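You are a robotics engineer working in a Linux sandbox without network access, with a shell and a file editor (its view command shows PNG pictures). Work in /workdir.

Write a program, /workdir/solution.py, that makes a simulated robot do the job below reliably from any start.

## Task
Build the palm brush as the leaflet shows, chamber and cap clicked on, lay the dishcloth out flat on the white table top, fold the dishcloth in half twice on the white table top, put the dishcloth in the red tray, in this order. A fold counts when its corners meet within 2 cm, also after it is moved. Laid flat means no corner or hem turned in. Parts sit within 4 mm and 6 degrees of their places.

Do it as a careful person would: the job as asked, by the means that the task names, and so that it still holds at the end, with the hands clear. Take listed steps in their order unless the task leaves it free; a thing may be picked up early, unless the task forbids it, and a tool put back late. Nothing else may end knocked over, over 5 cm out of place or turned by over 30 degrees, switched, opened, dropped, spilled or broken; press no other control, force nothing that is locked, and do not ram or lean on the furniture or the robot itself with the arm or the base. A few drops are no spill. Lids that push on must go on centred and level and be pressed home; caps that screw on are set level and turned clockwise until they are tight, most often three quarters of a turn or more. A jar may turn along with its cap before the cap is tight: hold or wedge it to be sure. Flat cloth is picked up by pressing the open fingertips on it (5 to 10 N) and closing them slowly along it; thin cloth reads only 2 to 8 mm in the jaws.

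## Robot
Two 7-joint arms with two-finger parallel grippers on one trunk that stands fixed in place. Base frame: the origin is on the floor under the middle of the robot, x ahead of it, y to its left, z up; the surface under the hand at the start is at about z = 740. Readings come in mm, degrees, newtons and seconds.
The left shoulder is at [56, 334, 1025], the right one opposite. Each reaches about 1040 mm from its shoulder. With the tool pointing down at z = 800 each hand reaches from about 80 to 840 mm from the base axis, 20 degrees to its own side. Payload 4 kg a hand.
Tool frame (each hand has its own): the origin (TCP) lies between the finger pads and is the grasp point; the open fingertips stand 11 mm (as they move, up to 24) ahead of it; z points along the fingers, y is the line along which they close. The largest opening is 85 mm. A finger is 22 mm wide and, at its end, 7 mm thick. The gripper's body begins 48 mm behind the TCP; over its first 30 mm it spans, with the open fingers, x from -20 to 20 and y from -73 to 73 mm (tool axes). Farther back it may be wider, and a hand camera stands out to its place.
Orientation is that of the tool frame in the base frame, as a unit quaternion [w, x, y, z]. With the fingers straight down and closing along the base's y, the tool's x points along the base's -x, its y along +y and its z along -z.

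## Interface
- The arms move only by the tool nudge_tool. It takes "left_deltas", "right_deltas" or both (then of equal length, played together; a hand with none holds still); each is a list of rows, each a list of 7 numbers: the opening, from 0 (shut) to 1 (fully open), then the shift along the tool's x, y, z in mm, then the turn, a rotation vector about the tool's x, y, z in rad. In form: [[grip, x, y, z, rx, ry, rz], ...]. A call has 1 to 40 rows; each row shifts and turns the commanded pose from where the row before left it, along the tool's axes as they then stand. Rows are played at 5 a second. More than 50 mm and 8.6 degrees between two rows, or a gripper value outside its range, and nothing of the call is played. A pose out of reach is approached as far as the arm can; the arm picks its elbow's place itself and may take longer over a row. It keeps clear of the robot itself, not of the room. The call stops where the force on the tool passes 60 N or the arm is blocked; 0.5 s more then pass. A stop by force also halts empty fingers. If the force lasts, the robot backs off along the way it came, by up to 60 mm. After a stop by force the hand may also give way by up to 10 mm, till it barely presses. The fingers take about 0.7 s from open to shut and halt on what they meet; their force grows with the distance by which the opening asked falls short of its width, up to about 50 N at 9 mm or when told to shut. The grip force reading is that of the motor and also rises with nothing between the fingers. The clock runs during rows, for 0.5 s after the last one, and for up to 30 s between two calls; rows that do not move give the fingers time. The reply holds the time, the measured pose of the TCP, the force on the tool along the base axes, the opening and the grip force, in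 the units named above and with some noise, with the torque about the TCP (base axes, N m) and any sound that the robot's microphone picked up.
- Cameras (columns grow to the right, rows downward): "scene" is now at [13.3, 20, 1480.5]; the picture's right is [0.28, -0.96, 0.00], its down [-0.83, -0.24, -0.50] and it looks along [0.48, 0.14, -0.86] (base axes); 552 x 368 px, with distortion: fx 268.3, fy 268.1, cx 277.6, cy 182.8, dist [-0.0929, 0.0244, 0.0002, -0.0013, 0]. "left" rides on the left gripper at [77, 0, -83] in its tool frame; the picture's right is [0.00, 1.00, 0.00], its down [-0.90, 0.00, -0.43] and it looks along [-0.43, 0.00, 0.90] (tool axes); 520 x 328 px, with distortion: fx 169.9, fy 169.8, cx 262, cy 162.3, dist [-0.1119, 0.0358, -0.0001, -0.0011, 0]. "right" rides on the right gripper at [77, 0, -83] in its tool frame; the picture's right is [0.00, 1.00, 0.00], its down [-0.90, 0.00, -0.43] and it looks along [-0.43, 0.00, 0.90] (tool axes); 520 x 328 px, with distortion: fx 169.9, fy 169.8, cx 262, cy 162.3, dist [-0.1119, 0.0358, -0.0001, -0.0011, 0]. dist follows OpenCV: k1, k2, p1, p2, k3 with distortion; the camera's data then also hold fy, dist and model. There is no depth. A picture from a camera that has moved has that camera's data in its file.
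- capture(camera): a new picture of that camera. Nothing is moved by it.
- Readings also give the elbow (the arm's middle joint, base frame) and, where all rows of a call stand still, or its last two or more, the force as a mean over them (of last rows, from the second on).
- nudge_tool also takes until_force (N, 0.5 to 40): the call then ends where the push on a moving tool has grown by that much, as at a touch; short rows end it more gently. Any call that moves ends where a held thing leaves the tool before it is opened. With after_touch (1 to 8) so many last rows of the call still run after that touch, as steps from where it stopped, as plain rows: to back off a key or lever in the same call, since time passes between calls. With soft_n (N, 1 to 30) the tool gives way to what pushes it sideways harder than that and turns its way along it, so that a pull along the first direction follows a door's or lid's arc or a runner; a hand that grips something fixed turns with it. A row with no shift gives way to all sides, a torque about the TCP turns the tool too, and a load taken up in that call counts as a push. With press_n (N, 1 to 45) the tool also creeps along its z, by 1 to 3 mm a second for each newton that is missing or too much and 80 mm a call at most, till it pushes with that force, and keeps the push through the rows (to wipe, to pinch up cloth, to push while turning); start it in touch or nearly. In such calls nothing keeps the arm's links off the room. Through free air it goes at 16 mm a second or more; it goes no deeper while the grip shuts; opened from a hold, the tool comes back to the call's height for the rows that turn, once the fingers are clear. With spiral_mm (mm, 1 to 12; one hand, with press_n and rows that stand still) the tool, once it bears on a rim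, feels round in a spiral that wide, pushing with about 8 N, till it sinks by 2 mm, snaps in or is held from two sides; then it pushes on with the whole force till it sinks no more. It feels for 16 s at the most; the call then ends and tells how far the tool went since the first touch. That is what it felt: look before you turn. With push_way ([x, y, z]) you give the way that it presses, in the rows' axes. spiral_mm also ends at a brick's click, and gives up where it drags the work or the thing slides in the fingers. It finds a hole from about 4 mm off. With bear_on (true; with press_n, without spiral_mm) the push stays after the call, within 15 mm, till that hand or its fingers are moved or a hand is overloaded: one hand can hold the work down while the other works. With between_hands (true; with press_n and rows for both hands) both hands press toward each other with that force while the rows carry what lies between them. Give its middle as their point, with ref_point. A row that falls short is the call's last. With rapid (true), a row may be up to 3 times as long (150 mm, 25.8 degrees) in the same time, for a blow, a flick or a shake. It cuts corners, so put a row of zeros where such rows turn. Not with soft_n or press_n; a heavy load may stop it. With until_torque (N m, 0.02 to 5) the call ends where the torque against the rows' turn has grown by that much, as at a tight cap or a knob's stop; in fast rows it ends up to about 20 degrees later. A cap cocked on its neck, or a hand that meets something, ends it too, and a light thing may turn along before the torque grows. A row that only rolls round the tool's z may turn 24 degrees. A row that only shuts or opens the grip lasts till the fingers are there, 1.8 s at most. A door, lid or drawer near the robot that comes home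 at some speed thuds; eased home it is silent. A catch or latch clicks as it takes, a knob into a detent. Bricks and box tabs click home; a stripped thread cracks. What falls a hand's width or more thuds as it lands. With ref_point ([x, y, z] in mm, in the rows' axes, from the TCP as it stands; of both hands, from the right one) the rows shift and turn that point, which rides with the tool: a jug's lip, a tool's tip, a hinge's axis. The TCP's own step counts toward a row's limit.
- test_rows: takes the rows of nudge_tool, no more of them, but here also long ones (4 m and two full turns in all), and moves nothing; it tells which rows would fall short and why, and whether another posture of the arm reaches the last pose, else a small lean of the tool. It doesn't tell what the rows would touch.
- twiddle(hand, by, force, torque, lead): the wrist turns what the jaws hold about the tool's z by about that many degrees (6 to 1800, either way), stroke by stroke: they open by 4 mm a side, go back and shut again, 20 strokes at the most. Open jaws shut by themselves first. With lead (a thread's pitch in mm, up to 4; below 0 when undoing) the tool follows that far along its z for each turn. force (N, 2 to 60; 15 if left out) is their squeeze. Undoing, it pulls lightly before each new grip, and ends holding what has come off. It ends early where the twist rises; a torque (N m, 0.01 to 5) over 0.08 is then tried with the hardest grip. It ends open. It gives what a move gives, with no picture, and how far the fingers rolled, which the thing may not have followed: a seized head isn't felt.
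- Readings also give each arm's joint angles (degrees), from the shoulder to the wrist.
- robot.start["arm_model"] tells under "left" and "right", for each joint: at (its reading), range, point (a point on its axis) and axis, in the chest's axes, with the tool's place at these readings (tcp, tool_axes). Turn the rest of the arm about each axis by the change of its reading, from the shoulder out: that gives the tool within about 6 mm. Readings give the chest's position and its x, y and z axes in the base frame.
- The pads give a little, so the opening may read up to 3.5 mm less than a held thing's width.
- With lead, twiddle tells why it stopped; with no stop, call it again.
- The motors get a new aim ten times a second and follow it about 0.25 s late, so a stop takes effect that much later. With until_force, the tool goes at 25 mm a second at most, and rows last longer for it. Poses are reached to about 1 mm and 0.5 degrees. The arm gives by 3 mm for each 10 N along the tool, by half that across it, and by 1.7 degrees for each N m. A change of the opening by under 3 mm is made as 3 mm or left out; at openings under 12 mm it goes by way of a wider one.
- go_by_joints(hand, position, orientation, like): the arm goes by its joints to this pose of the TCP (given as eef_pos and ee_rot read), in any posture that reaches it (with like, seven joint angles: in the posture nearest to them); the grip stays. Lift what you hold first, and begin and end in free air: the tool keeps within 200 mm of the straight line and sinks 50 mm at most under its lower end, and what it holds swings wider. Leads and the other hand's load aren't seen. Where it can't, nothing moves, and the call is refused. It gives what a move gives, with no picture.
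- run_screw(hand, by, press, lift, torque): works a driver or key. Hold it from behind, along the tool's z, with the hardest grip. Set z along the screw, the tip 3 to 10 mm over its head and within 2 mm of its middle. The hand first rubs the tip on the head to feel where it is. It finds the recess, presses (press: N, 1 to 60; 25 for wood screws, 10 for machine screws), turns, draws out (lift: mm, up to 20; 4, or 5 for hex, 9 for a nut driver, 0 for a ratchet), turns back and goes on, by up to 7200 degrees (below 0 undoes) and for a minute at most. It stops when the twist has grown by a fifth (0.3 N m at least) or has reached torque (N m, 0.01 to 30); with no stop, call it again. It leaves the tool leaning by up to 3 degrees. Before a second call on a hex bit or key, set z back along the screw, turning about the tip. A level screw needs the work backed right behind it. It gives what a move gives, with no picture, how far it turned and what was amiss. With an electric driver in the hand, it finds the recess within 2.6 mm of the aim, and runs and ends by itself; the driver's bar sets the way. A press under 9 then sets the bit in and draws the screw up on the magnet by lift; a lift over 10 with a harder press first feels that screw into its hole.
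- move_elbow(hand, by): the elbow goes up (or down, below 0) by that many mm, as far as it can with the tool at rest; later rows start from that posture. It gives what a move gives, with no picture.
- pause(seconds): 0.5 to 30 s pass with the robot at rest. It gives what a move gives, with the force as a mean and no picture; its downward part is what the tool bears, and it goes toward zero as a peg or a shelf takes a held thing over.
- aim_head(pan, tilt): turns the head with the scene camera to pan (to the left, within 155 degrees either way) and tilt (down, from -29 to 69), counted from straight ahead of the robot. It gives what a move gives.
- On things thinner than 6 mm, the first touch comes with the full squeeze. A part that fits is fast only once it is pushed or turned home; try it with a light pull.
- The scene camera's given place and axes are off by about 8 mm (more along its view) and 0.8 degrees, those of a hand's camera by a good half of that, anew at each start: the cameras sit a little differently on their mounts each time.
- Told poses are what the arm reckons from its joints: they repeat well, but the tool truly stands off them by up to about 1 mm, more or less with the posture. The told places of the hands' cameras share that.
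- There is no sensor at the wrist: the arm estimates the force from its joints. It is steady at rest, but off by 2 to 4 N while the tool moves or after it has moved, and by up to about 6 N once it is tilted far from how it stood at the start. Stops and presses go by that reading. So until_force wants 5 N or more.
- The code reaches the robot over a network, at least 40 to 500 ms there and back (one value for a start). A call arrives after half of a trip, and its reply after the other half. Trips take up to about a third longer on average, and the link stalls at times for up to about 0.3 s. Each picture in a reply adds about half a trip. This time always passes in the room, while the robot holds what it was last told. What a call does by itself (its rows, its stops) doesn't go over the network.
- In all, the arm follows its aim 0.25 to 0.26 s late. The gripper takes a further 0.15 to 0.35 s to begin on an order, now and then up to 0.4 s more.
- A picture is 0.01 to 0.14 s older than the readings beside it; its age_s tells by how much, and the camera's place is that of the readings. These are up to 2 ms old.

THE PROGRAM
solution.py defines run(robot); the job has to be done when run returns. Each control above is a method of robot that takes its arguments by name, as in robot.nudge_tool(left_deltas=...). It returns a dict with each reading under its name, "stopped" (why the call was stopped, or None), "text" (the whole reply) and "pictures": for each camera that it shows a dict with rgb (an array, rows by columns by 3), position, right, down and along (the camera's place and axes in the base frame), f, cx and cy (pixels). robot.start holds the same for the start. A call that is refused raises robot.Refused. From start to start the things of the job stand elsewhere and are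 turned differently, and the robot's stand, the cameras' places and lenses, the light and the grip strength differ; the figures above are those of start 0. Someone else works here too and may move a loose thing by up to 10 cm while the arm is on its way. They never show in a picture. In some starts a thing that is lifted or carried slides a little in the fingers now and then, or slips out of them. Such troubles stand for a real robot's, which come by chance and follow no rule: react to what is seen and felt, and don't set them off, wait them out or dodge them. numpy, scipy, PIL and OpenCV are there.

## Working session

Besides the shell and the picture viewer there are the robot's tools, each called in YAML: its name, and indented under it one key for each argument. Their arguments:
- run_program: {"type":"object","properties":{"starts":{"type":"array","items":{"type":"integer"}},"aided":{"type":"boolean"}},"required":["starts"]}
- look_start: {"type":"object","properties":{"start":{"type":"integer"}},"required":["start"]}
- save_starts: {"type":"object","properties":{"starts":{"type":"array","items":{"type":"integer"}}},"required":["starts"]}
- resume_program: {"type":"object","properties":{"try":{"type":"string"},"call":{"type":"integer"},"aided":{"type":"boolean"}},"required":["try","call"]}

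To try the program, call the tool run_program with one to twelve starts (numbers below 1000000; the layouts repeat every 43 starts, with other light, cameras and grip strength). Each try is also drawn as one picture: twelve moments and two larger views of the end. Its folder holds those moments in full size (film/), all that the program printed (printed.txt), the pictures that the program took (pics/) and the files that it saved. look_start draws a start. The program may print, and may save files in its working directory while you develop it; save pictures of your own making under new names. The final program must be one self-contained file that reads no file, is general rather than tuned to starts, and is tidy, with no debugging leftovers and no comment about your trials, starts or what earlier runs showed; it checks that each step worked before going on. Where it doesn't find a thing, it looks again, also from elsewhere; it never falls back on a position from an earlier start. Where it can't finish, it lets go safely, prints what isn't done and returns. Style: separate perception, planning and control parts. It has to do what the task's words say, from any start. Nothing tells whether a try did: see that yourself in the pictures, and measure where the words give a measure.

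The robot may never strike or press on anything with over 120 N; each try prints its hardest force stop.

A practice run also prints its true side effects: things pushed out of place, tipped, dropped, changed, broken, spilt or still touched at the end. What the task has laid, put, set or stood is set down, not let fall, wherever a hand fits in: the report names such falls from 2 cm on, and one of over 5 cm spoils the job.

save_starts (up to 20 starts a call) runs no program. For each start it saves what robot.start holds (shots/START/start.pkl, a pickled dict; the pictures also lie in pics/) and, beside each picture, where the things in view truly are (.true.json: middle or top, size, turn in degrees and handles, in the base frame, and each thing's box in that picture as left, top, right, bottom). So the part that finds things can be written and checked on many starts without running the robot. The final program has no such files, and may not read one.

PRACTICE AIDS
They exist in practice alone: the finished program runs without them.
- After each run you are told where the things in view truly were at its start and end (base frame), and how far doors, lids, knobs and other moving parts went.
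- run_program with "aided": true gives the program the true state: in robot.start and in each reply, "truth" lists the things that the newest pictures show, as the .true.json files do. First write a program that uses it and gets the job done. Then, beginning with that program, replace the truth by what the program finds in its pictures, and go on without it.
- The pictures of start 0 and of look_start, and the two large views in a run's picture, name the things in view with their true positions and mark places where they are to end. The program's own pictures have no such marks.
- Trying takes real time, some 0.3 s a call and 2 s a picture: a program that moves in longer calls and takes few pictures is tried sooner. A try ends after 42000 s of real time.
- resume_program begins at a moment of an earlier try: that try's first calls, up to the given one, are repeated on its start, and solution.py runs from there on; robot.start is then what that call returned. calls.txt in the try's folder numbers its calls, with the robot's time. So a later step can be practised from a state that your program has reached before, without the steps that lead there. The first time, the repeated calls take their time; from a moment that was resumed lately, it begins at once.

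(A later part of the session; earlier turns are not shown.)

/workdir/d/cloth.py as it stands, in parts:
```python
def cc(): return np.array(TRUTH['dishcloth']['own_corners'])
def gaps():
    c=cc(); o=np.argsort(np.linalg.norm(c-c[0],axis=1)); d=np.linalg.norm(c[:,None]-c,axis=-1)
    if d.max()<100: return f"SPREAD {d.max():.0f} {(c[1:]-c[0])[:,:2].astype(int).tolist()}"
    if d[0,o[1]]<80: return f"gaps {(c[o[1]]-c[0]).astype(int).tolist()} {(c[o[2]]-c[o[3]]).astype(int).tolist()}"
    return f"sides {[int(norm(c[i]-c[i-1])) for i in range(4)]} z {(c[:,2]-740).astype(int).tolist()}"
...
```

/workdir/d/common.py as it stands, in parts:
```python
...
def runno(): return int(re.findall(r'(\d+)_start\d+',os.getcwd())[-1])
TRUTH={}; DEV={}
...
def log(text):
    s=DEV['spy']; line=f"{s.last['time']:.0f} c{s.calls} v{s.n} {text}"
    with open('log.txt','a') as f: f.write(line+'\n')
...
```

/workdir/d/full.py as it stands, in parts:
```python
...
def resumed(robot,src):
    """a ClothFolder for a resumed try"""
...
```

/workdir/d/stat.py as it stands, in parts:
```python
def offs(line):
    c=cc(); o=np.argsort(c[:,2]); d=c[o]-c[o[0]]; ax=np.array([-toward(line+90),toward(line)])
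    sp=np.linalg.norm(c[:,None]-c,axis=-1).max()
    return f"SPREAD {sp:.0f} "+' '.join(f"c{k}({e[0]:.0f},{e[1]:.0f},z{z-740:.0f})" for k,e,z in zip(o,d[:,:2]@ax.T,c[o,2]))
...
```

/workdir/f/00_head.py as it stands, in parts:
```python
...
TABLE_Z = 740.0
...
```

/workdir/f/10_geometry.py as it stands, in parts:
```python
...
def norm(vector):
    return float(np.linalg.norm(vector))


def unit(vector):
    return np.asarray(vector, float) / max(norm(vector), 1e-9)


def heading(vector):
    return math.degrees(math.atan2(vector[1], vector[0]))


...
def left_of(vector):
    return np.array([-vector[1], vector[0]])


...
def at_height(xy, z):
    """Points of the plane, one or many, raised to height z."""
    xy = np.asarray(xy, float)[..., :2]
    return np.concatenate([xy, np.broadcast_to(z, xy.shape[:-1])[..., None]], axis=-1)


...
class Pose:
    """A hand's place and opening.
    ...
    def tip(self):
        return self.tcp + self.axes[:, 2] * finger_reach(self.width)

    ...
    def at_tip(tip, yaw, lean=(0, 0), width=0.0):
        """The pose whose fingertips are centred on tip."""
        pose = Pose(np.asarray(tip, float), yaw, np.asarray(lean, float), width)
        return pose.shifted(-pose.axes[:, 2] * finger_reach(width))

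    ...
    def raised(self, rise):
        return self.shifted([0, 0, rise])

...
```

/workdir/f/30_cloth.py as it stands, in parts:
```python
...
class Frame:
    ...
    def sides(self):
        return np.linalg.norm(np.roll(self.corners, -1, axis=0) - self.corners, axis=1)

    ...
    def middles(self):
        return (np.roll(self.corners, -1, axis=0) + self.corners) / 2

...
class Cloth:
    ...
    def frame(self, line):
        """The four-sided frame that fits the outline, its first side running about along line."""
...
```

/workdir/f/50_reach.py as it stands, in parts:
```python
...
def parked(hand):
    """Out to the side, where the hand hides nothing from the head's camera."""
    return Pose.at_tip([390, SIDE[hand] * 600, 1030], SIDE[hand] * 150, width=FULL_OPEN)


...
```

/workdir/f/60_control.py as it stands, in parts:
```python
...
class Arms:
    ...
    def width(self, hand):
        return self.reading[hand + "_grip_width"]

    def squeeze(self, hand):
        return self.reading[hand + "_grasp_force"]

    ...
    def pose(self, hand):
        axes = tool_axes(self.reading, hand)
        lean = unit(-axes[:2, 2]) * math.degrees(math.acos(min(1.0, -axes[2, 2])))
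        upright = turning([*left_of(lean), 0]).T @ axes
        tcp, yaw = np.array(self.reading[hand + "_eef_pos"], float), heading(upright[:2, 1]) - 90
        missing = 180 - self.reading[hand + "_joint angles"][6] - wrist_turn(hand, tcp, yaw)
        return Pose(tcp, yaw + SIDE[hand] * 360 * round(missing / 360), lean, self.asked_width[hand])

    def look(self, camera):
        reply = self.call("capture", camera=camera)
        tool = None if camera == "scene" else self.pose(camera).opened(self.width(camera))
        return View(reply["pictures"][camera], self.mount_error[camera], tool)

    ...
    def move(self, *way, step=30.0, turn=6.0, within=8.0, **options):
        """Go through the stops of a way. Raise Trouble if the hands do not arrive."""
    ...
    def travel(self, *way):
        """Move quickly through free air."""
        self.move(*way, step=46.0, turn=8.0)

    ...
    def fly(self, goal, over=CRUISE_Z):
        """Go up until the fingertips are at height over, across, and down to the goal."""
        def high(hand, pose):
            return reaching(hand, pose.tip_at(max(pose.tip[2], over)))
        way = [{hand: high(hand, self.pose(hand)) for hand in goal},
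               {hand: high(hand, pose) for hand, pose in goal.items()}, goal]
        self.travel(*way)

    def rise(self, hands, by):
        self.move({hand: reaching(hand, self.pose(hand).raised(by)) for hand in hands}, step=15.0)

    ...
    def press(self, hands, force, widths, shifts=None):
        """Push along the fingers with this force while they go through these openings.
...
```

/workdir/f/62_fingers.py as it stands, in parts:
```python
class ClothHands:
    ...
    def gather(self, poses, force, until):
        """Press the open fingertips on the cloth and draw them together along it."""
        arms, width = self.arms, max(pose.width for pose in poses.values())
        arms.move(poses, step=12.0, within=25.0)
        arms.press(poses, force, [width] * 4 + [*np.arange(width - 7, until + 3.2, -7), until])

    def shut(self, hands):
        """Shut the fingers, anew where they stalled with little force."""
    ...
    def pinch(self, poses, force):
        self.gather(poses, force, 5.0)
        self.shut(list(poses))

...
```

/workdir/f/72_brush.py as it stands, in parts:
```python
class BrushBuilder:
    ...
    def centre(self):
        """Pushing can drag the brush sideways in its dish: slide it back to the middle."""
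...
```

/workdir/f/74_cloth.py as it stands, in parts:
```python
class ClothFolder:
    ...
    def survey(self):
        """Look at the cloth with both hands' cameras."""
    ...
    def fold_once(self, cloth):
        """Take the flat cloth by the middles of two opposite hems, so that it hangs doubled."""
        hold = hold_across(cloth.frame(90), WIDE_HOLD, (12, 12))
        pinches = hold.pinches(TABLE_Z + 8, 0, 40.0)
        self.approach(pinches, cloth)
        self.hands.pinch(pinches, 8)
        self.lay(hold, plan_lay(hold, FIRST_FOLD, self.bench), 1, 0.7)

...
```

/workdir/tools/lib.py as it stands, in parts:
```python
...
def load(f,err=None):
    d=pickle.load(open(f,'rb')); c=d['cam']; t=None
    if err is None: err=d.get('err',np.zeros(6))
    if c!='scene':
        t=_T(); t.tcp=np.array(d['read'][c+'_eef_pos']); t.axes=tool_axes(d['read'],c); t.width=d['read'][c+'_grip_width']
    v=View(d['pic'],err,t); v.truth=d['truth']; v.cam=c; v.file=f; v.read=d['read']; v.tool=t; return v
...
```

```bash
cd /workdir && cat d/common.py d/cloth.py d/full.py d/fv.py d/stat.py d/v.py d/t4.py mk tools/lg; cat tools/lib.py tools/close.py tools/sv.py
```

```text
import pickle, os, re
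np.set_printoptions(precision=1,suppress=True,linewidth=200)
def startno(): return int(re.findall(r'start(\d+)',os.getcwd())[-1])
def runno(): return int(re.findall(r'(\d+)_start\d+',os.getcwd())[-1])
TRUTH={}; DEV={}
def note_truth(r):
    t=r.get('truth')
    if t is None: return
    if isinstance(t,dict) and 'things' in t: t=t['things']
    for x in t: TRUTH[x['name']]=x
class Spy:
    """dev wrapper: records truth and pictures"""
    def __init__(s,robot):
        s.r=robot; s.start=robot.start; s.Refused=robot.Refused; s.last=dict(robot.start); s.n=0; s.calls=0; note_truth(robot.start); DEV['spy']=s
    def __getattr__(s,k):
        f=getattr(s.r,k)
        def g(**kw):
            r=f(**kw); note_truth(r); s.calls+=1
            if k=='capture':
                c=kw['camera']; s.n+=1
                pic=dict(r['pictures'][c]); pic['rgb']=np.asarray(pic['rgb'],np.uint8)
                pickle.dump({'cam':c,'pic':pic,'truth':dict(TRUTH),'err':DEV['arms'].mount_error[c].copy(),'read':{a:b for a,b in s.last.items() if a not in('pictures','truth','arm_model')}},open(f'v{s.n:03d}_{c}.pkl','wb'))
            elif k!='test_rows':
                if k=='go_by_joints': log('  by joints '+str(s.last[kw['hand']+'_joint angles']))
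                s.last.update(r)
                x=[x[:150] for x in r['text'].split('\n') if 'reach' in x or 'meet' in x or ('stopped' in x) or 'heard' in x]
                if x: log('  ! '+str(x))
            return r
        return g
def log(text):
    s=DEV['spy']; line=f"{s.last['time']:.0f} c{s.calls} v{s.n} {text}"
    with open('log.txt','a') as f: f.write(line+'\n')
def report(text): log(text)
_init=Arms.__init__
def _i(s,r): DEV['arms']=s; _init(s,r)
Arms.__init__=_i
def cc(): return np.array(TRUTH['dishcloth']['own_corners'])
def gaps():
    c=cc(); o=np.argsort(np.linalg.norm(c-c[0],axis=1)); d=np.linalg.norm(c[:,None]-c,axis=-1)
    if d.max()<100: return f"SPREAD {d.max():.0f} {(c[1:]-c[0])[:,:2].astype(int).tolist()}"
    if d[0,o[1]]<80: return f"gaps {(c[o[1]]-c[0]).astype(int).tolist()} {(c[o[2]]-c[o[3]]).astype(int).tolist()}"
    return f"sides {[int(norm(c[i]-c[i-1])) for i in range(4)]} z {(c[:,2]-740).astype(int).tolist()}"
def show(tag):
    t=TRUTH['dishcloth']
    log(f"{tag} open {t['lies_open']} top {t['top_z']-740:.0f} at {[int(x) for x in t['centre'][:2]]} {gaps()}")
def rel(tag):
    A=DEV['arms']; out=''
    for h in HANDS:
        p=A.pose(h); c=cc(); k=int(np.argmin(np.linalg.norm(c-p.tip,axis=1))); e=c[k]-p.tip
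        out+=f" | {h[0]} "+(f"c{k} {e.round().astype(int).tolist()} " if norm(e)<60 else '')+f"w{A.width(h)} f{A.squeeze(h):.0f} l{norm(p.lean):.0f}"
    log('  '+tag+out)
def after(cls,name,fn):
    f=getattr(cls,name)
    def g(*a,**k):
        r=f(*a,**k); fn(name); return r
    setattr(cls,name,g)
_n=ClothFolder.next_step
def _next(s,cloth):
    r=_n(s,cloth); f=cloth.frame(s.line); t=TRUTH['dishcloth']
    log(f"SEEN {t['lies_open']} top {t['top_z']-740:.0f} {gaps()} | a{cloth.area/296**2:.2f} {f.sides.round().astype(int).tolist()} {f.cuts.round().astype(int).tolist()} {r and r.__name__}".replace(', ',','))
    DEV['n']=DEV.get('n',0)+1
    if (r and r.__name__ in STOP) or DEV['n']>DEV.get('max',10): raise Done()
    return r
ClothFolder.next_step=_next
class Done(Exception): pass
STOP=[]
def cloth_run(robot):
    robot=Spy(robot); A=Arms(robot); L=Lookout(A)
    for h in HANDS: persist('calibrate',lambda:L.calibrate(h),3,A.park)
    F=ClothFolder(A,L,L.locate(DISH,TABLE_Z)); DEV['F']=F
    try: F.work()
    except Done: log('stopped')
    A.park()
_run=run
_ph=plan_hanging
def _near(p): c=cc()[:,:2]; d=np.linalg.norm(c-p,axis=1); return f"c{d.argmin()} d{d.min():.0f}"
def plan_hanging(corners,*a):
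    r=_ph(corners,*a)
    if r: log('   take '+' '.join(f"{_near(k.place)} {'shal' if k.even else 'deep'}" for k in corners)+f' way {a[0]}')
    return r
_pp=plan_presses
def plan_presses(starts,ends,b):
    r=_pp(starts,ends,b)
    log('   draw '+' '.join(f"{_near(k)} {(e-k).astype(int)}" for k,e in zip(starts,ends))+f' {bool(r)}')
    return r
_w=ClothFolder.work
def _work(s):
    DEV['F']=s; T=[TRUTH[p.name] for p in BRUSH]
    log('BRUSH '+str([(round(float(np.hypot(*(np.array(t['centre'][:2])-T[0]['centre'][:2]))),1),round(t['centre'][2]),round(t.get('tilt',0))) for t in T]))
    pickle.dump({'table':vars(s.bench.table),'tray':vars(s.bench.tray),'brush':np.array(T[0]['centre'][:2]),'err':s.arms.mount_error},open('bench.pkl','wb'))
    _w(s)
ClothFolder.work=_work
def run(robot):
    try: _run(Spy(robot))
    except Done: log('stopped'); DEV['arms'].park()
def resumed(robot,src):
    """a ClothFolder for a resumed try"""
    d=pickle.load(open(f'/workdir/runs/{src}_start{startno()}/bench.pkl','rb'))
    A=Arms(Spy(robot)); A.mount_error=d['err']
    L=Lookout.__new__(Lookout); L.arms=A; L.last=None
    found=iter([Table(**d['table']),Tray(**{k:v for k,v in d['tray'].items() if k in Tray.__dataclass_fields__})])
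    L.search=lambda *a: next(found)
    F=ClothFolder(A,L,d['brush']); del L.search
    A.look('left'); F.expected=np.array(TRUTH['dishcloth']['centre'][:2]); DEV['F']=F
    return F
def offs(tag,line):
    c=cc(); o=np.argsort(c[:,2]); d=c[o]-c[o[0]]; ax=np.array([-toward(line+90),toward(line)])
    sp=np.linalg.norm(c[:,None]-c,axis=-1).max()
    log(f"  {tag} spread {sp:.0f} "+' '.join(f"c{k}({e[0]:.0f},{e[1]:.0f},z{z-740:.0f})" for k,e,z in zip(o,d[:,:2]@ax.T,c[o,2])))
def shear(tag,hold,pic=True):
    A=DEV['arms']
    if pic: A.look('right')
    c=cc(); p=DEV['pairs']; m=A.pose('right').tip
    def reach(k): return norm((c[k]-m)) 
    DEV['sh']=DEV.get('sh','')+f" {tag}[w{A.width('right'):.1f} "+','.join(f"{reach(i)-reach(o):.0f}" for i,o in p)+']'
def fold_v(s,cloth,v):
    arms,hands=s.arms,s.hands
    hold=hold_across(cloth.frame(s.line),CLOSE_HOLD,v.get('ins',(12,16)))
    DEV['pairs']=v.get('pairs',((0,3),(1,2)))
    spine,hems=hold.pinches(TABLE_Z+8,0,40.0).values(); w0,w1=v['w0'],v['w1']
    s.approach({"left":spine,"right":hems.spread(w0)},cloth); shear('0',hold,False)
    hands.pinch({"left":spine},10); arms.rise(["left"],v.get('lift',20)); shear('lift',hold)
    hands.gather({"right":hems.spread(w0)},v.get('f',8),w1); shear('gather',hold)
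    if w1>5:
        up=hems.spread(w1).tip_at(TABLE_Z+v['z']); hands.clamp({"right":up})
    hands.shut(['right']); shear('clamp',hold)
    if arms.width('left')<2.55:
        arms.set_width(['left'],30); hands.clamp({'left':spine.spread(30).raised(2)})
    hands.shut(HANDS); rel('held')
    _ld=hands.lay_down
    def ld(lay): shear('hang',hold); log('  shear'+DEV['sh']); hands.lay_down=_ld; _ld(lay)
    hands.lay_down=ld
    lay=plan_lay(hold,SECOND_FOLD,s.bench)
    if 'end' in v:
        lay=replace(lay,stroke=replace(SECOND_FOLD,down=SECOND_FOLD.down+(v['end'],),opening=v.get('open',26),away=((v['end'][0],60,v['end'][2]),)))
    DEV['lay']=lay
    s.lay(hold,lay,2,1.0)
def carry_v(s,cloth,v):
    arms,hands=s.arms,s.hands
    if v['k']=='same':
        lay=DEV['lay']; e=lay.stroke.down[-1]; hold=lay._hold_at(e[0]+v.get('fw',0))
        P=hold.poses(TABLE_Z+v['z'],e[2],v['w0']); s.approach(P,cloth); hands.clamp(P)
        hands.shut(HANDS); arms.look('left'); rel('held'); offs('held',s.line)
        return s.lay(hold,plan_into_tray(hold,s.bench.tray),2,1.0)
    fr=cloth.frame(s.line); way=unit(fr.corners[2]-fr.corners[3]); fw=left_of(way)
    w0=v['inner']+v['outer']; mid=fr.middles[2]-fw*(v['inner']-v['outer'])/2
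    hold=replace(CLOSE_HOLD,middle=mid,line=heading(way))
    P=hold.pinches(TABLE_Z+v.get('z',12),v['lean'],w0); s.approach(P,cloth)
    if v['k']=='pin':
        arms.move(P,step=12.0,within=25.0); sh=-fw*(w0-v['w1'])/2
        arms.press(P,v['f'],[w0]*3+list(np.linspace(w0,v['w1'],7))[1:],{h:sh for h in HANDS})
        hold=replace(hold,middle=mid+sh)
        if v.get('up'): hands.clamp({h:arms.pose(h).raised(v['up']) for h in HANDS})
    elif v['k']=='pinall':
        arms.move(P,step=12.0,within=25.0); sh=-fw*(w0-v['w1'])/2
        arms.press(P,v['f'],[w0]*3+list(np.linspace(w0,v['w1'],12))[1:],{h:sh for h in HANDS})
        hold=replace(hold,middle=mid+sh); rel('swept'); offs('swept',s.line)
    elif v['k']=='sym':
        hands.gather(P,v['f'],v['w1'])
        if v.get('up'): hands.clamp({h:arms.pose(h).raised(v['up']) for h in HANDS})
    else: hands.clamp(P)
    hands.shut(HANDS); arms.look('left'); rel('held'); offs('held',s.line)
    s.lay(hold,plan_into_tray(hold,s.bench.tray),2,1.0)
def run(robot):
    F=resumed(robot,SRC); fv,cv=VAR[(runno()-BASE)%len(VAR)]; log(f"{fv} {cv}")
    try:
        if fv: F.line=90; fold_v(F,F.survey(),fv)
        else: F.line=LINE
        c=F.survey(); f=c.frame(F.line); F.line=heading(f.corners[2]-f.corners[3]); offs('PACKET',F.line); log(f"   sides {f.sides.round()} cuts {f.cuts.round()} top {TRUTH['dishcloth']['top_z']-740}")
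        if cv:
            carry_v(F,c,cv); c=F.survey(); f=c.frame(F.line); offs('TRAY',F.line); log(f"   sides {f.sides.round()} cuts {f.cuts.round()} top {TRUTH['dishcloth']['top_z']-744}")
    except Trouble as t: log(f'trouble {t}')

def offs(line):
    c=cc(); o=np.argsort(c[:,2]); d=c[o]-c[o[0]]; ax=np.array([-toward(line+90),toward(line)])
    sp=np.linalg.norm(c[:,None]-c,axis=-1).max()
    return f"SPREAD {sp:.0f} "+' '.join(f"c{k}({e[0]:.0f},{e[1]:.0f},z{z-740:.0f})" for k,e,z in zip(o,d[:,:2]@ax.T,c[o,2]))
_gaps=gaps
def gaps():
    g=_gaps()
    return offs(DEV['F'].line) if g.startswith('SPREAD') else g
_lk=Cloth.likeness
def _like(a,b): r=_lk(a,b); DEV['like']=r; return r
Cloth.likeness=_like
_rel=rel
def rel(tag):
    A=DEV['arms']; log(f"  {tag} "+' '.join(f"w{A.width(h)} f{A.squeeze(h):.0f}" for h in HANDS)+f" like {DEV.pop('like',0):.2f}"+DEV.pop('sh',''))
def shear(tag):
    A=DEV['arms']; c=cc(); m=A.pose('right').tip
    DEV['sh']=DEV.get('sh','')+f" {tag}["+','.join(f"{norm(c[i]-m)-norm(c[o]-m):.0f}" for i,o in DEV['pairs'])+']'
def _fold_again(s,cloth):
    arms,hands=s.arms,s.hands; v=FOLDV[startno()%len(FOLDV)]; c=cc()
    k=int(np.argmin(np.linalg.norm(c[1:]-c[0],axis=1)))+1; a=[0,k]; b=[i for i in range(4) if i not in a]
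    DEV['pairs']=[sorted(p,key=lambda i:c[i,2]) for p in sorted((a,b),key=lambda p:-c[p[0],0])]
    hold=hold_across(cloth.frame(s.line),CLOSE_HOLD,(12,v.get('ins',16)))
    spine,hems=hold.pinches(TABLE_Z+8,0,40.0).values(); w0,w1=v.get('w0',80),v.get('w1',30)
    s.approach({"left":spine,"right":hems.spread(w0)},cloth); DEV['sh']=f' {v}'; shear('0')
    hands.pinch({"left":spine},10); arms.rise(["left"],v.get('lift',20)); w=arms.width('left')
    hands.gather({"right":hems.spread(w0)},v.get('f',8),w1); arms.look('right'); shear('g')
    hands.clamp({"right":hems.spread(w1).tip_at(TABLE_Z+v.get('z',10))}); hands.shut(['right']); arms.look('right'); shear('c')
    if w<2.55 and v.get('re'):
        arms.set_width(['left'],30); hands.clamp({'left':spine.spread(30).raised(2)}); DEV['sh']+=f' re{w}'
    hands.shut(HANDS)
    s.lay(hold,plan_lay(hold,SECOND_FOLD,s.bench),2,1.2)
_fold_again.__name__='fold_again'
if 'FOLDV' in globals(): ClothFolder.fold_again=_fold_again
_ch=ClothHands.carry
def _carry(s,*a): rel('held'); _ch(s,*a)
ClothHands.carry=_carry
_pu=Arms.push_until_snap
def _push(s,h):
    n=s.calls; k=s.snaps; _pu(s,h); log(f"  push calls {s.calls-n} snap {s.snaps-k}")
Arms.push_until_snap=_push
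FOLDV=[dict(f=8),dict(f=13),dict(f=8,re=1),dict(f=13,re=1)]
DEV['max']=12
DEV['max']=6
def run(robot):
    F=resumed(robot,'070')
    try: F.work()
    except Done: pass
    F.arms.park()
#!/bin/bash
cd /workdir
python - "$@" <<'P'
import sys,glob
s='\n\n'.join(open(f).read().rstrip('\n')+'\n' for f in sorted(glob.glob('f/*.py')))
if len(sys.argv)>1: s+='\n\n'+open('d/common.py').read()+''.join('\n'+open('d/'+n+'.py').read() for n in sys.argv[1:])
open('solution.py','w').write(s); compile(s,'solution.py','exec')
P
#!/bin/bash
# lg RUN [pattern] : compact logs
for d in /workdir/runs/$1*; do echo "== ${d##*/}"; grep -v "span\|by joints\|left the tool" $d/log.txt | grep -E "${2:-.}" | cut -c1-170 | head -${3:-32}; grep -A0 "Error" $d/printed.txt | tail -1 | cut -c1-200; done
import glob,pickle,sys,numpy as np,cv2,math
exec('\n'.join(open(f).read() for f in sorted(glob.glob('/workdir/f/*.py'))))
class _T: pass
def load(f,err=None):
    d=pickle.load(open(f,'rb')); c=d['cam']; t=None
    if err is None: err=d.get('err',np.zeros(6))
    if c!='scene':
        t=_T(); t.tcp=np.array(d['read'][c+'_eef_pos']); t.axes=tool_axes(d['read'],c); t.width=d['read'][c+'_grip_width']
    v=View(d['pic'],err,t); v.truth=d['truth']; v.cam=c; v.file=f; v.read=d['read']; v.tool=t; return v
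np.set_printoptions(precision=2,suppress=True,linewidth=150)
def G(p): return sorted(glob.glob('/workdir/runs/'+p))
def sheet(ims,cols,scale=1,out='/workdir/v/a.png'):
    h=max(i.shape[0] for i in ims); w=max(i.shape[1] for i in ims); rows=-(-len(ims)//cols)
    S=np.zeros((rows*h,cols*w,3),np.uint8)
    for k,i in enumerate(ims):
        i=np.clip(i,0,255).astype(np.uint8)
        if i.ndim==2: i=np.dstack([i]*3)
        S[k//cols*h:k//cols*h+i.shape[0],k%cols*w:k%cols*w+i.shape[1]]=i
    cv2.imwrite(out,cv2.resize(S[:,:,::-1],None,fx=scale,fy=scale,interpolation=cv2.INTER_AREA if scale<1 else cv2.INTER_CUBIC))
def crop(v,P,r,z=3):
    u=v.project(np.array(P,float)); im=cv2.getRectSubPix(v.rgb,(2*r,2*r),(float(u[0]),float(u[1]))); return cv2.resize(im,None,fx=z,fy=z,interpolation=cv2.INTER_CUBIC)
def surveys(d):
    """pairs of consecutive left/right views with the cloth, of a run folder"""
    out=[]
    for f in sorted(glob.glob(d+'/v*_left.pkl')):
        n=int(f[-12:-9]); g=f[:-12]+'%03d_right.pkl'%(n+1)
        import os
        if os.path.exists(g): out.append((f,g))
    return out
def cloth_picture(pair,r=200,cell=1.25,draw=None,c=None):
    vs=[load(f) for f in pair]; t=vs[1].truth['dishcloth']; c=np.array(t['centre'][:2]) if c is None else c
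    g=grid_of(c-r,c+r,cell)[::-1,::-1]; acc=0; ws=0
    for v in vs:
        px=v.project(at_height(g,741.)); w=v.shows(px)*np.exp(-np.linalg.norm(g-v.position[:2],axis=-1)/15)+1e-30
        acc=acc+v.sample(px)*w[...,None]; ws=ws+w
    im=np.ascontiguousarray(np.clip(acc/ws[...,None],0,255).astype(np.uint8))
    P=lambda p:(int(round((c[1]+r-p[1])/cell-1)),int(round((c[0]+r-p[0])/cell-1)))
    for k,p in enumerate(t['own_corners']):
        cv2.circle(im,P(p),2,(255,0,0),-1); cv2.putText(im,str(k),(P(p)[0]+4,P(p)[1]),0,.4,(255,0,0))
    cv2.putText(im,pair[0].split('/')[-2]+' '+pair[0][-13:-9]+' %.2f'%t['lies_open'],(3,12),0,.4,(0,0,0))
    if draw: draw(im,P,vs)
    return im
def outline_draw(im,P,vs):
    c=find_cloth(vs,Table(215,-640))
    if c is None: return
    for p in c.outline[::4]: cv2.circle(im,P(p),0,(255,255,0),-1)
    for k in c.extremes():
        cv2.line(im,P(k.place),P(k.place+k.outward*(5+25*k.quality)),(0,255,0),1)
    for m,w,(a,b) in corner_pairs(c)[:1]: cv2.line(im,P(a.place),P(b.place),(255,0,255),1)
def frame_draw(im,P,vs):
    c=find_cloth(vs,Table(215,-640))
    if c is None: return
    for p in c.outline[::5]: cv2.circle(im,P(p),0,(255,255,0),-1)
    for k in c.frame(90).corners: cv2.circle(im,P(k),1,(0,255,0),-1)
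def pair(d,n): return (f'/workdir/runs/{d}/v{n-1:03d}_left.pkl',f'/workdir/runs/{d}/v{n:03d}_right.pkl')
exec(open('/workdir/tools/lib.py').read())
ims=[]; ns=[int(x) for x in sys.argv[1].split(',')]
for r in sys.argv[2:]:
    for n in ns:
        f=G(f'{r}*/v{n:03d}_*.pkl')
        if not f: ims.append(np.zeros((10,10,3))); continue
        v=load(f[0]); P=v.tool.tcp+v.tool.axes[:,2]*8; im=crop(v,P,45,3)
        im=np.ascontiguousarray(np.clip(im,0,255).astype(np.uint8)); cv2.putText(im,f'{r} {n}',(3,12),0,.45,(255,0,0)); ims.append(im)
sheet(ims,len(ns))
# sv.py RUN N [r] : last N surveys of each start
import sys
exec(open('/workdir/tools/lib.py').read())
n=int(sys.argv[2]); r=int(sys.argv[3]) if len(sys.argv)>3 else 200; ims=[]
ds=G(sys.argv[1]+'*')
for d in ds:
    seen=[int(l.split()[2][1:]) for l in open(d+'/log.txt') if ' SEEN' in l][-n:]
    if not seen: continue
    row=[cloth_picture(pair(d.split('/')[-1],k),r,r/(150 if n*len(ds)>6 else 220),outline_draw if len(sys.argv)>4 else None) for k in seen]
    ims+=row+[np.zeros_like(row[0])]*(n-len(row))
sheet(ims,n if n>3 else min(2*n,len(ims)))
```

```bash
cd /workdir
tools/lg 096 "SPREAD|held" 12 | cut -c1-175 | grep -v "w1\.[0-9] f.. w1\.[0-9]" | head -60; python tools/sv.py 096_start5[2368] 2 110
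```

```text
== 096_start52
292 c156 v38   held w2.0 f49 w1.6 f49 like 0.00
330 c174 v40   held w2.0 f49 w1.6 f49 like 0.00
375 c194 v44   held w2.4 f49 w2.4 f49 like 0.97
421 c219 v50   held w2.0 f49 w4.0 f49 like 0.91 {'f': 8} 0[2,-2] g[4,-1] c[4,-1]
444 c227 v52 SEEN 0.26 top 27 SPREAD 11 c1(0,0,z1) c2(-8,-3,z1) c0(-2,-3,z7) c3(-7,-2,z10) | a0.24 [148,144,140,149] [2,8,8,2] put_in_tray
468 c236 v54   held w3.6 f30 w9.6 f48 like 0.72
492 c244 v56 SEEN 0.27 top 30 SPREAD 46 c1(0,0,z5) c2(-35,-4,z5) c3(-16,13,z27) c0(-4,20,z30) | a0.26 [148,151,140,149] [4,10,2,0] None
== 096_start53
263 c150 v34   held w2.3 f38 w2.1 f38 like 0.00
308 c171 v36   held w2.1 f38 w2.1 f37 like 0.00
346 c189 v40   held w2.3 f38 w2.3 f38 like 0.98
400 c217 v46   held w3.2 f38 w4.4 f38 like 0.94 {'f': 13} 0[6,-1] g[9,-2] c[12,0]
422 c225 v48 SEEN 0.28 top 22 SPREAD 19 c2(0,0,z1) c1(8,3,z3) c0(11,-2,z5) c3(-6,-8,z8) | a0.25 [155,149,147,154] [15,8,1,2] put_in_tray
440 c234 v50   held w8.7 f38 w11.3 f38 like 0.73
463 c242 v52 SEEN 0.26 top 21 SPREAD 17 c2(0,0,z5) c0(5,8,z9) c1(2,1,z10) c3(-10,2,z14) | a0.24 [144,157,146,139] [2,8,4,3] None
== 096_start54
267 c156 v35   held w2.4 f38 w1.6 f39 like 0.00
307 c176 v37   held w2.0 f38 w2.0 f39 like 0.00
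350 c195 v41   held w2.4 f39 w2.4 f39 like 0.97
417 c225 v47   held w3.6 f39 w4.0 f39 like 0.88 {'f': 8, 're': 1} 0[7,-22] g[8,-12] c[14,-11] re2.4
435 c233 v49 SEEN 0.27 top 28 SPREAD 22 c2(0,0,z6) c1(3,19,z9) c0(19,5,z14) c3(2,1,z17) | a0.26 [143,156,146,165] [14,10,3,2] put_in_tray
464 c244 v51   held w3.2 f28 w4.0 f38 like 0.66
487 c252 v53 SEEN 0.27 top 27 SPREAD 20 c2(0,0,z10) c1(-4,17,z17) c3(-12,8,z19) c0(1,13,z25) | a0.25 [152,160,138,159] [12,12,3,4] None
== 096_start55
252 c154 v35   held w2.0 f47 w1.6 f47 like 0.00
296 c177 v39   held w2.4 f47 w1.6 f46 like 0.00
346 c200 v43   held w2.0 f47 w2.4 f47 like 0.00
387 c218 v47   held w2.4 f46 w2.4 f47 like 0.97
445 c248 v53   held w7.2 f35 w4.0 f34 like 0.93 {'f': 13, 're': 1} 0[-12,-4] g[-14,-6] c[-12,-3] re2.0
466 c256 v55 SEEN 0.28 top 17 SPREAD 40 c2(0,0,z1) c1(4,5,z5) c3(4,28,z7) c0(32,24,z9) | a0.26 [139,148,141,158] [10,4,8,1] put_in_tray
481 c263 v57   held w3.6 f47 w8.0 f39 like 0.75
504 c271 v59 SEEN 0.27 top 32 SPREAD 43 c2(0,0,z5) c1(2,5,z6) c3(-7,24,z10) c0(27,32,z14) | a0.25 [131,138,135,152] [11,0,5,1] None
== 096_start56
365 c211 v60   held w2.4 f46 w1.6 f47 like 0.00
408 c230 v64   held w2.4 f47 w2.4 f46 like 0.97
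466 c257 v70   held w3.2 f37 w8.8 f44 like 0.92 {'f': 8} 0[3,0] g[4,1] c[10,2]
488 c265 v72 SEEN 0.28 top 21 SPREAD 24 c3(0,0,z2) c2(5,15,z2) c1(17,17,z5) c0(19,8,z9) | a0.26 [163,149,145,161] [18,12,2,0] put_in_tray
516 c276 v74   held w3.2 f34 w3.6 f48 like 0.74
537 c284 v76 SEEN 0.28 top 26 SPREAD 36 c3(0,0,z8) c2(28,12,z8) c1(31,10,z11) c0(33,13,z13) | a0.26 [150,152,138,166] [9,3,5,4] None
== 096_start57
288 c159 v35   held w2.5 f50 w1.6 f50 like 0.00
325 c176 v37   held w1.9 f50 w2.5 f50 like 0.00
371 c194 v41   held w1.9 f50 w2.5 f50 like 0.97
439 c223 v47   held w2.8 f46 w4.0 f46 like 0.92 {'f': 13} 0[4,-4] g[12,-2] c[12,4]
463 c231 v49 SEEN 0.27 top 29 SPREAD 27 c2(0,0,z2) c1(18,11,z4) c3(0,1,z6) c0(19,13,z15) | a0.26 [145,153,146,165] [16,7,2,2] put_in_tray
487 c240 v51   held w2.8 f34 w8.4 f28 like 0.68
511 c248 v53 SEEN 0.27 top 23 SPREAD 30 c2(0,0,z7) c1(6,7,z8) c3(-22,8,z10) c0(2,22,z19) | a0.26 [146,148,141,158] [4,7,8,3] None
== 096_start58
248 c154 v35   held w2.5 f40 w2.0 f40 like 0.00
290 c172 v37   held w2.0 f40 w2.0 f37 like 0.00
328 c191 v41   held w2.5 f40 w2.5 f40 like 0.97
392 c222 v47   held w3.2 f40 w4.0 f30 like 0.91 {'f': 8, 're': 1} 0[5,-5] g[7,-4] c[13,-1] re2.0
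416 c230 v49 SEEN 0.27 top 22 SPREAD 26 c1(0,0,z2) c2(-9,-6,z3) c0(-5,-10,z6) c3(-20,-16,z7) | a0.25 [158,151,139,152] [15,8,10,1] put_in_tray
431 c237 v51   held w4.0 f40 w10.5 f38 like 0.73
455 c245 v53 SEEN 0.27 top 30 SPREAD 42 c0(0,0,z6) c3(-14,-9,z6) c1(6,19,z7) c2(13,23,z7) | a0.25 [157,134,138,137] [5,3,7,2] None
== 096_start59
271 c139 v32   held w2.3 f49 w1.6 f49 like 0.00
316 c157 v34   held w2.1 f49 w2.3 f49 like 0.00
359 c176 v38   held w2.3 f48 w2.3 f48 like 0.98
```

View /workdir/v/a.png

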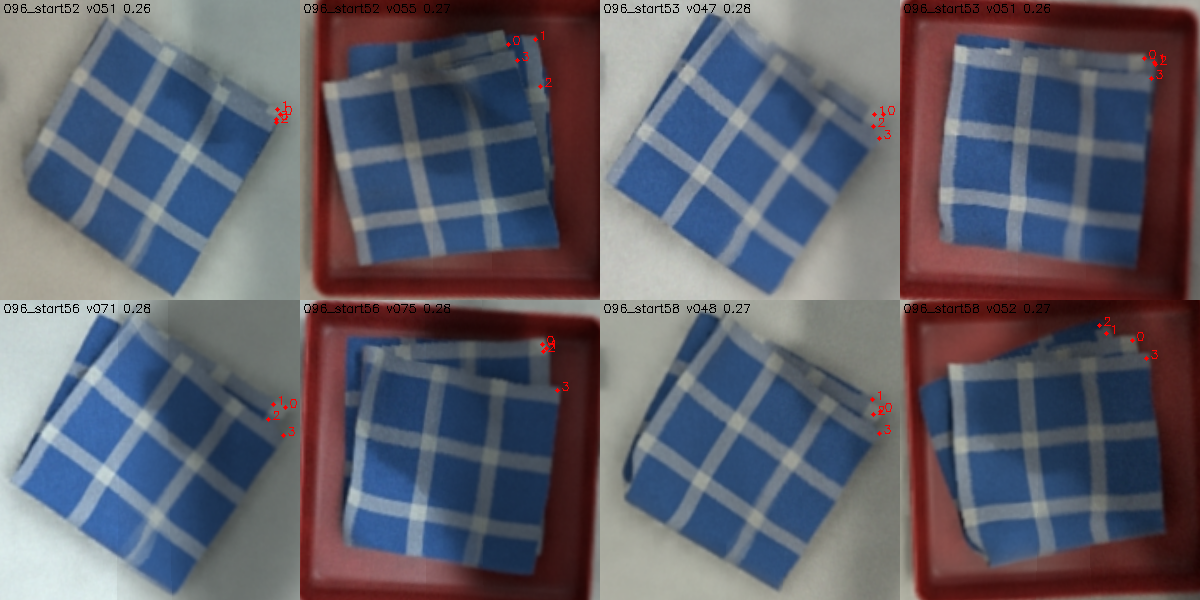

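```bash
cd /workdir && grep -H "fold_once" runs/096*/log.txt | cut -c1-150; cat f/50_reach.py; python - <<'E'
import pickle,glob
for f in sorted(glob.glob('runs/096*/bench.pkl')):
    d=pickle.load(open(f,'rb')); print(f[5:16],{k:round(v) for k,v in d['table'].items()},d['tray']['centre'].round(),round(d['tray']['yaw']),d['brush'].round())
E
```

```text
runs/096_start52/log.txt:355 c187 v42 SEEN 1.0 top 11 sides [296,294,288,292] z [1,2,11,6] | a0.99 [296,295,290,294] [1,1,9,0] fold_once
runs/096_start53/log.txt:330 c182 v38 SEEN 0.99 top 7 sides [289,294,288,290] z [1,1,3,5] | a0.98 [293,291,291,292] [7,0,8,1] fold_once
runs/096_start54/log.txt:330 c188 v39 SEEN 0.99 top 12 sides [293,292,287,288] z [1,1,7,5] | a0.97 [295,292,290,289] [3,3,9,1] fold_once
runs/096_start55/log.txt:368 c211 v45 SEEN 0.99 top 10 sides [270,289,292,278] z [6,2,10,1] | a0.98 [295,296,291,294] [2,14,11,1] fold_once
runs/096_start56/log.txt:389 c223 v62 SEEN 0.99 top 8 sides [293,296,288,290] z [1,1,1,1] | a0.98 [294,294,290,292] [6,0,8,2] fold_once
runs/096_start57/log.txt:349 c187 v39 SEEN 0.98 top 11 sides [281,289,295,291] z [1,4,1,3] | a0.98 [295,286,290,301] [5,1,11,0] fold_once
runs/096_start58/log.txt:313 c184 v39 SEEN 1.0 top 10 sides [291,292,287,293] z [1,1,6,6] | a0.99 [299,293,290,292] [6,1,10,0] fold_once
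runs/096_start59/log.txt:342 c169 v36 SEEN 0.98 top 10 sides [284,290,292,287] z [1,1,9,5] | a0.97 [295,288,291,297] [2,5,8,3] fold_once
# ======================================================================================
# Planning
# ======================================================================================

def within_reach(hand, pose):
    distance = norm(pose.wrist - SHOULDER[hand])
    return WRIST_RANGE[0] <= distance <= WRIST_RANGE[1]


def reaching(hand, pose, along=None):
    """The pose, leant about the fingertips as little as reach demands.

    It leans either way along the given line, or else along the line to the hand's shoulder.
    """
    along = unit(SHOULDER[hand][:2] - pose.tcp[:2]) if along is None else along
    tip = pose.tip
    for angle in sorted(range(-60, 61), key=abs):
        leant = Pose.at_tip(tip, pose.yaw, pose.lean + along * angle, pose.width)
        if within_reach(hand, leant) and norm(leant.lean) < 62:
            return leant
    raise Trouble(f"the {hand} hand cannot reach there")


def tip_edge(pitch):
    """The shift that puts the lowest ends of pitched fingertips where their middles were."""
    return at_height(-unit(pitch) * min(6.0, 1.5 * norm(pitch)), 0.2 * norm(pitch))


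def usable_yaws(hand, place, step=15):
    """The yaws that the hand's wrist can take at a place."""
    bearing = heading(np.asarray(place)[:2] - SHOULDER[hand][:2])
    return [bearing + SIDE[hand] * turn for turn in range(15, 321, step)]


def nearer_hand(place):
    return min(HANDS, key=lambda hand: norm(place[:2] - SHOULDER[hand][:2]))


def parked(hand):
    """Out to the side, where the hand hides nothing from the head's camera."""
    return Pose.at_tip([390, SIDE[hand] * 600, 1030], SIDE[hand] * 150, width=FULL_OPEN)


def camera_above(hand, place, tip_z, yaw, width):
    """The pose that holds the hand's camera straight above a place."""
    pose = Pose.at_tip(at_height(place + toward(yaw) * CAMERA_ON_TOOL[0], tip_z), yaw, width=width)
    for _ in range(3):
        pose = reaching(hand, Pose.at_tip(pose.tip, yaw, width=width))
        pose = pose.shifted(at_height(place - (pose.tcp + pose.axes @ CAMERA_ON_TOOL)[:2], 0.0))
    return reaching(hand, pose)


def hand_spheres(pose):
    """Spheres that cover the hand: their centres and radii."""
    half, tip = pose.width / 2, finger_reach(pose.width)
    spheres = [[*CAMERA_ON_TOOL + [0, 0, -12], 32], [0, 0, -100, 42], [0, 0, -160, 46], [0, 0, -60, 24]]
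    for side in (-1, 1):
        spheres += [[x, side * (half + 4), tip - 5, 5] for x in (-6, 6)]
        spheres += [[0, side * (half + 5), tip - 22, 11], [0, side * (half + 15), tip - 45, 14],
                    [0, side * (48 + 0.26 * half), -52, 16]]
    spheres = np.array(spheres, float)
    return pose.tcp + spheres[:, :3] @ pose.axes.T, spheres[:, 3]


class Obstacles:
    """Upright columns (x, y, top), and the leaflets, which lean back behind whatever is farthest."""

    def __init__(self, columns, target):
        columns = np.asarray(columns, float).reshape(-1, 3)
        self.columns = columns[np.linalg.norm(columns[:, :2] - target, axis=1) < 330]
        self.leaflet_foot = max(LEAFLET_FOOT, target[0] + 45)

    def clearance(self, pose):
        """The least distance from the hand to an obstacle, 40 mm at most."""
        centres, radii = hand_spheres(pose)
        behind = self.leaflet_foot + LEAFLET_SLOPE * (centres[:, 2] - TABLE_Z) - centres[:, 0]
        gaps = behind / math.hypot(1, LEAFLET_SLOPE)
        if len(self.columns):
            offsets = centres[:, None] - self.columns
            offsets[..., 2] = np.maximum(offsets[..., 2], 0)
            gaps = np.minimum(gaps, np.linalg.norm(offsets, axis=-1).min(axis=1))
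        return min(40.0, float((gaps - radii).min()))


def plan_view(hand, place, tip_z, yaw, width, obstacles):
    """A clear pose for looking straight down at a place, with about this yaw if possible."""
    poses = [camera_above(hand, place, tip_z, other, width) for other in [yaw, *usable_yaws(hand, place, 30)]]
    poses = [pose for pose in poses if 5 < wrist_turn(hand, pose.tcp, pose.yaw) < 330]
    return max(poses, key=lambda pose: min(obstacles.clearance(pose), 15)
               - 0.02 * abs(pose.yaw - yaw) - 0.4 * norm(pose.lean))
096_start52 {'front': 258, 'right': -564} [396. 109.] 90 [614. -41.]
096_start53 {'front': 210, 'right': -540} [342.  23.] 87 [563. -31.]
096_start54 {'front': 204, 'right': -564} [364. 142.] 2 [494. -93.]
096_start55 {'front': 198, 'right': -543} [339.  79.] 5 [597. 162.]
096_start56 {'front': 300, 'right': -675} [438.  23.] 87 [ 736. -165.]
096_start57 {'front': 207, 'right': -546} [367.  87.] 75 [568. -60.]
096_start58 {'front': 216, 'right': -543} [336.  89.] 4 [564. -34.]
096_start59 {'front': 201, 'right': -504} [363. 125.] 4 [571.  69.]
```

```bash
cd /workdir && cat > d/cl.py <<'E'
def tips(tag):
    A=DEV['arms']; A.look('right'); c=cc(); t=A.pose('right').tip
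    log(f"  {tag} w{A.width('right')} f{A.squeeze('right'):.0f} "+' '.join(f"c{k}{(c[k]-t).round().astype(int).tolist()}".replace(' ','') for k in np.argsort(np.linalg.norm(c-t,axis=1))[:2]))
def face_pose(edge,out,yaw,lean,width,z):
    """lower pad's tip edge at edge (xy), finger's underside at height z"""
    s,c=math.sin(math.radians(lean)),math.cos(math.radians(lean))
    return Pose.at_tip(at_height(edge-out*width/2*c,TABLE_Z+z+(width/2+7)*s),yaw,out*lean,width)
def classical(F,cloth,v):
    A,H=F.arms,F.hands; fr=cloth.frame(90); a,b=fr.middles[3],fr.middles[1]; way=unit(b-a); out=-way
    side=left_of(way)*v.get('side',0); a=a+side; b=b+side
    yaw=heading(way)-270; A.fly({'left':parked('left')})
    if v['k']=='U':
        bite,w0=v.get('a',36),v.get('w0',50)
        P=Pose.at_tip(at_height(a+way*(bite-w0/2),TABLE_Z+8),yaw,out*v.get('roll',2),w0)
        A.fly({'right':P.raised(40)},over=865)
        if v.get('pin'):
            A.move({'right':P},step=12.0,within=25.0); A.press(['right'],v.get('f',12),[w0]*2+[*np.linspace(w0,5,12)],{'right':way*(w0-5)/2}); H.shut(['right'])
        else: H.pinch({'right':P},v.get('f',12))
        l0=0
    else:
        w0,w1=v.get('w0',70),v.get('w1',35); bite=v.get('a',20); l0=48
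        P=Pose.at_tip(at_height(a+way*v.get('ins',14),TABLE_Z+8),yaw-90,(0,0),w0)
        A.fly({'right':P.raised(40)},over=865); H.gather({'right':P},8,w1); A.rise(['right'],50); tips('tunnel')
        w=v.get('w',34); P0=face_pose(a+out*14,out,yaw,l0,w,1); P1=face_pose(a+way*bite,out,yaw,l0,w,1)
        A.travel({'right':P0.raised(60)}); A.move({'right':P0},step=15.0); tips('before'); A.move({'right':P1},step=8.0); tips('in')
        A.move(*[{'right':face_pose(a+way*bite,out,yaw,l0,x,2)} for x in (*np.arange(w-7,4,-7),0,0,0)]); H.shut(['right'])
    tips('held')
    mid=(a+b)/2; R=norm(b-a)/2-bite; l1=v.get('lean',48); z1=v.get('z',14); wayp=[]
    for t in (25,50,75,100,125,150,165,180):
        s=t/180; r=R+v.get('over',0)*s
        wayp.append({'right':Pose.at_tip(at_height(mid-way*r*math.cos(math.radians(t)),TABLE_Z+8+(z1-8)*s+0.8*R*math.sin(math.radians(t))),yaw,way*(l1*s-l0*(1-s)))})
    A.move(*wayp[:4],step=18.0); tips('top'); A.move(*wayp[4:],step=15.0); tips('down')
    E=wayp[-1]['right']; w=v.get('open',24); edge=E.tip[:2]; z=z1-7*math.sin(math.radians(l1))
    A.move(*[{'right':face_pose(edge,way,yaw,l1,x,z)} for x in (w/2,w,w,w)]); 
    A.move({'right':face_pose(edge+way*45,way,yaw,l1,w,z+4)},{'right':face_pose(edge+way*50,way,yaw,l1-15,w,z+60)},step=10.0)
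def packet(F,tag='PACKET'):
    c=F.survey(); f=c.frame(90); offs(tag,0); log(f"   sides {f.sides.round()} cuts {f.cuts.round()} top {TRUTH['dishcloth']['top_z']-740:.0f}"); return c
def run(robot):
    global FIRST_FOLD
    F=resumed(robot,SRC); v=VAR[(runno()-BASE)%len(VAR)]; log(f"{v}")
    try:
        if TRUTH['dishcloth']['lies_open']>0.9:
            FIRST_FOLD=replace(FIRST_FOLD,home=(440,-230),lines=(90,)); F.fold_once(F.survey())
        c=F.survey(); f=c.frame(90); log(f"STRIP {gaps()} {f.sides.round()} {f.cuts.round()} at {c.centre.round()}")
        classical(F,c,v); F.expected=c.centre+[0,74]; packet(F)
    except Trouble as t: log(f'trouble {t}')
E
cat > d/v.py <<'E'
SRC='096'; BASE=97
VAR=[dict(k='U'),dict(k='T'),dict(k='U',pin=1,roll=3),dict(k='T',w0=80,w1=30)]
E
./mk cloth full fv cl v
```

```text
(no output)
```

resume_program:
  try: "096_start52"
  call: 187
  aided: true

```text
start 52: the program ran to its end; ended at 442 s after 38 calls; force stops 0; side effects: none; picture: runs/097_start52/film.png
truly, at the start (base frame, mm): drip dish middle [614.0, -40.0, 756.0], turned 76.0 degrees; drain grid middle [642.0, 222.0, 748.0], turned 97.0 degrees; bristle head middle [611.0, 124.0, 758.0], turned 105.0 degrees; soap chamber middle [739.0, 132.0, 759.0], turned -103.0 degrees; push cap middle [746.0, 49.0, 750.0], turned 151.0 degrees; dishcloth middle [647.0, -297.0, 758.0], its own corners [[606.0, -280.0, 741.0], [617.0, -375.0, 741.0], [792.0, -356.0, 742.0], [681.0, -155.0, 741.0]], 39% lying open; white table top top [660.0, 150.0, 740.0], turned 90.0 degrees; set tray top [396.0, 110.0, 744.0], turned -90.0 degrees; sandal soap middle [505.0, 315.0, 749.0], turned -81.0 degrees; rose soap middle [420.0, 315.0, 749.0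], turned -95.0 degrees; red tray middle [396.0, 110.0, 754.0], turned -90.0 degrees; sampler box right side middle [472.0, 414.0, 741.0], turned to -0.0 degrees (shut 90.0, open 0.0); sampler box right back ear middle [561.0, 414.0, 741.0], turned to 0.0 degrees (shut 90.0, open 0.0); sampler box right front ear middle [382.0, 414.0, 741.0], turned to -0.0 degrees (shut 90.0, open 0.0); sampler box right lid wing middle [648.0, 425.0, 741.0], turned to 0.0 degrees (shut 90.0, open 0.0); sampler box middle [472.0, 520.0, 741.0], turned -90.0 degrees
truly, at the end (base frame, mm): drip dish middle [615.0, -38.0, 756.0], turned 74.0 degrees; drain grid middle [615.0, -38.0, 756.0], turned 70.0 degrees; bristle head middle [616.0, -36.0, 782.0], turned 82.0 degrees; soap chamber middle [616.0, -36.0, 812.0], turned -130.0 degrees; push cap middle [616.0, -36.0, 835.0], turned 129.0 degrees; dishcloth middle [505.0, -195.0, 746.0], its own corners [[572.0, -130.0, 742.0], [508.0, -207.0, 745.0], [569.0, -106.0, 741.0], [576.0, -134.0, 743.0]], 28% lying open; white table top top [660.0, 150.0, 740.0], turned 90.0 degrees; set tray top [396.0, 110.0, 744.0], turned -90.0 degrees; red tray middle [396.0, 110.0, 754.0], turned -90.0 degrees; sandal soap middle [505.0, 315.0, 749.0], turned -81.0 degrees; rose soap middle [420.0, 315.0, 749.0], turned -95.0 degrees; sweeper cover middle [630.0, -680.0, 757.0], turned -90.0 degrees; brush leaflet middle [948.0, 25.0, 873.0], turned -96.0 degrees
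truly, parts that move: sampler box right side turns from 90 (shut) to 0 (open) degrees: -0 at the start, -0 to -0 on the way, -0 at the end; sampler box right back ear turns from 90 (shut) to 0 (open) degrees: 0 at the start, 0 to 0 on the way, 0 at the end; sampler box right front ear turns from 90 (shut) to 0 (open) degrees: -0 at the start, -0 to -0 on the way, -0 at the end; sampler box right lid wing turns from 90 (shut) to 0 (open) degrees: 0 at the start, 0 to 0 on the way, 0 at the end; sampler box left front ear turns from 90 (shut) to 0 (open) degrees: -0 at the start, -0 to -0 on the way, -0 at the end; sampler box front wall turns from 90 (shut) to 0 (open) degrees: -0 at the start, -0 to -0 on the way, -0 at the end; sampler box left side turns from 90 (shut) to 0 (open) degrees: -0 at the start, -0 to -0 on the way, -0 at the end; sampler box wall top turns from 90 (shut) to 0 (open) degrees: -0 at the start, -0 to -0 on the way, -0 at the end
```

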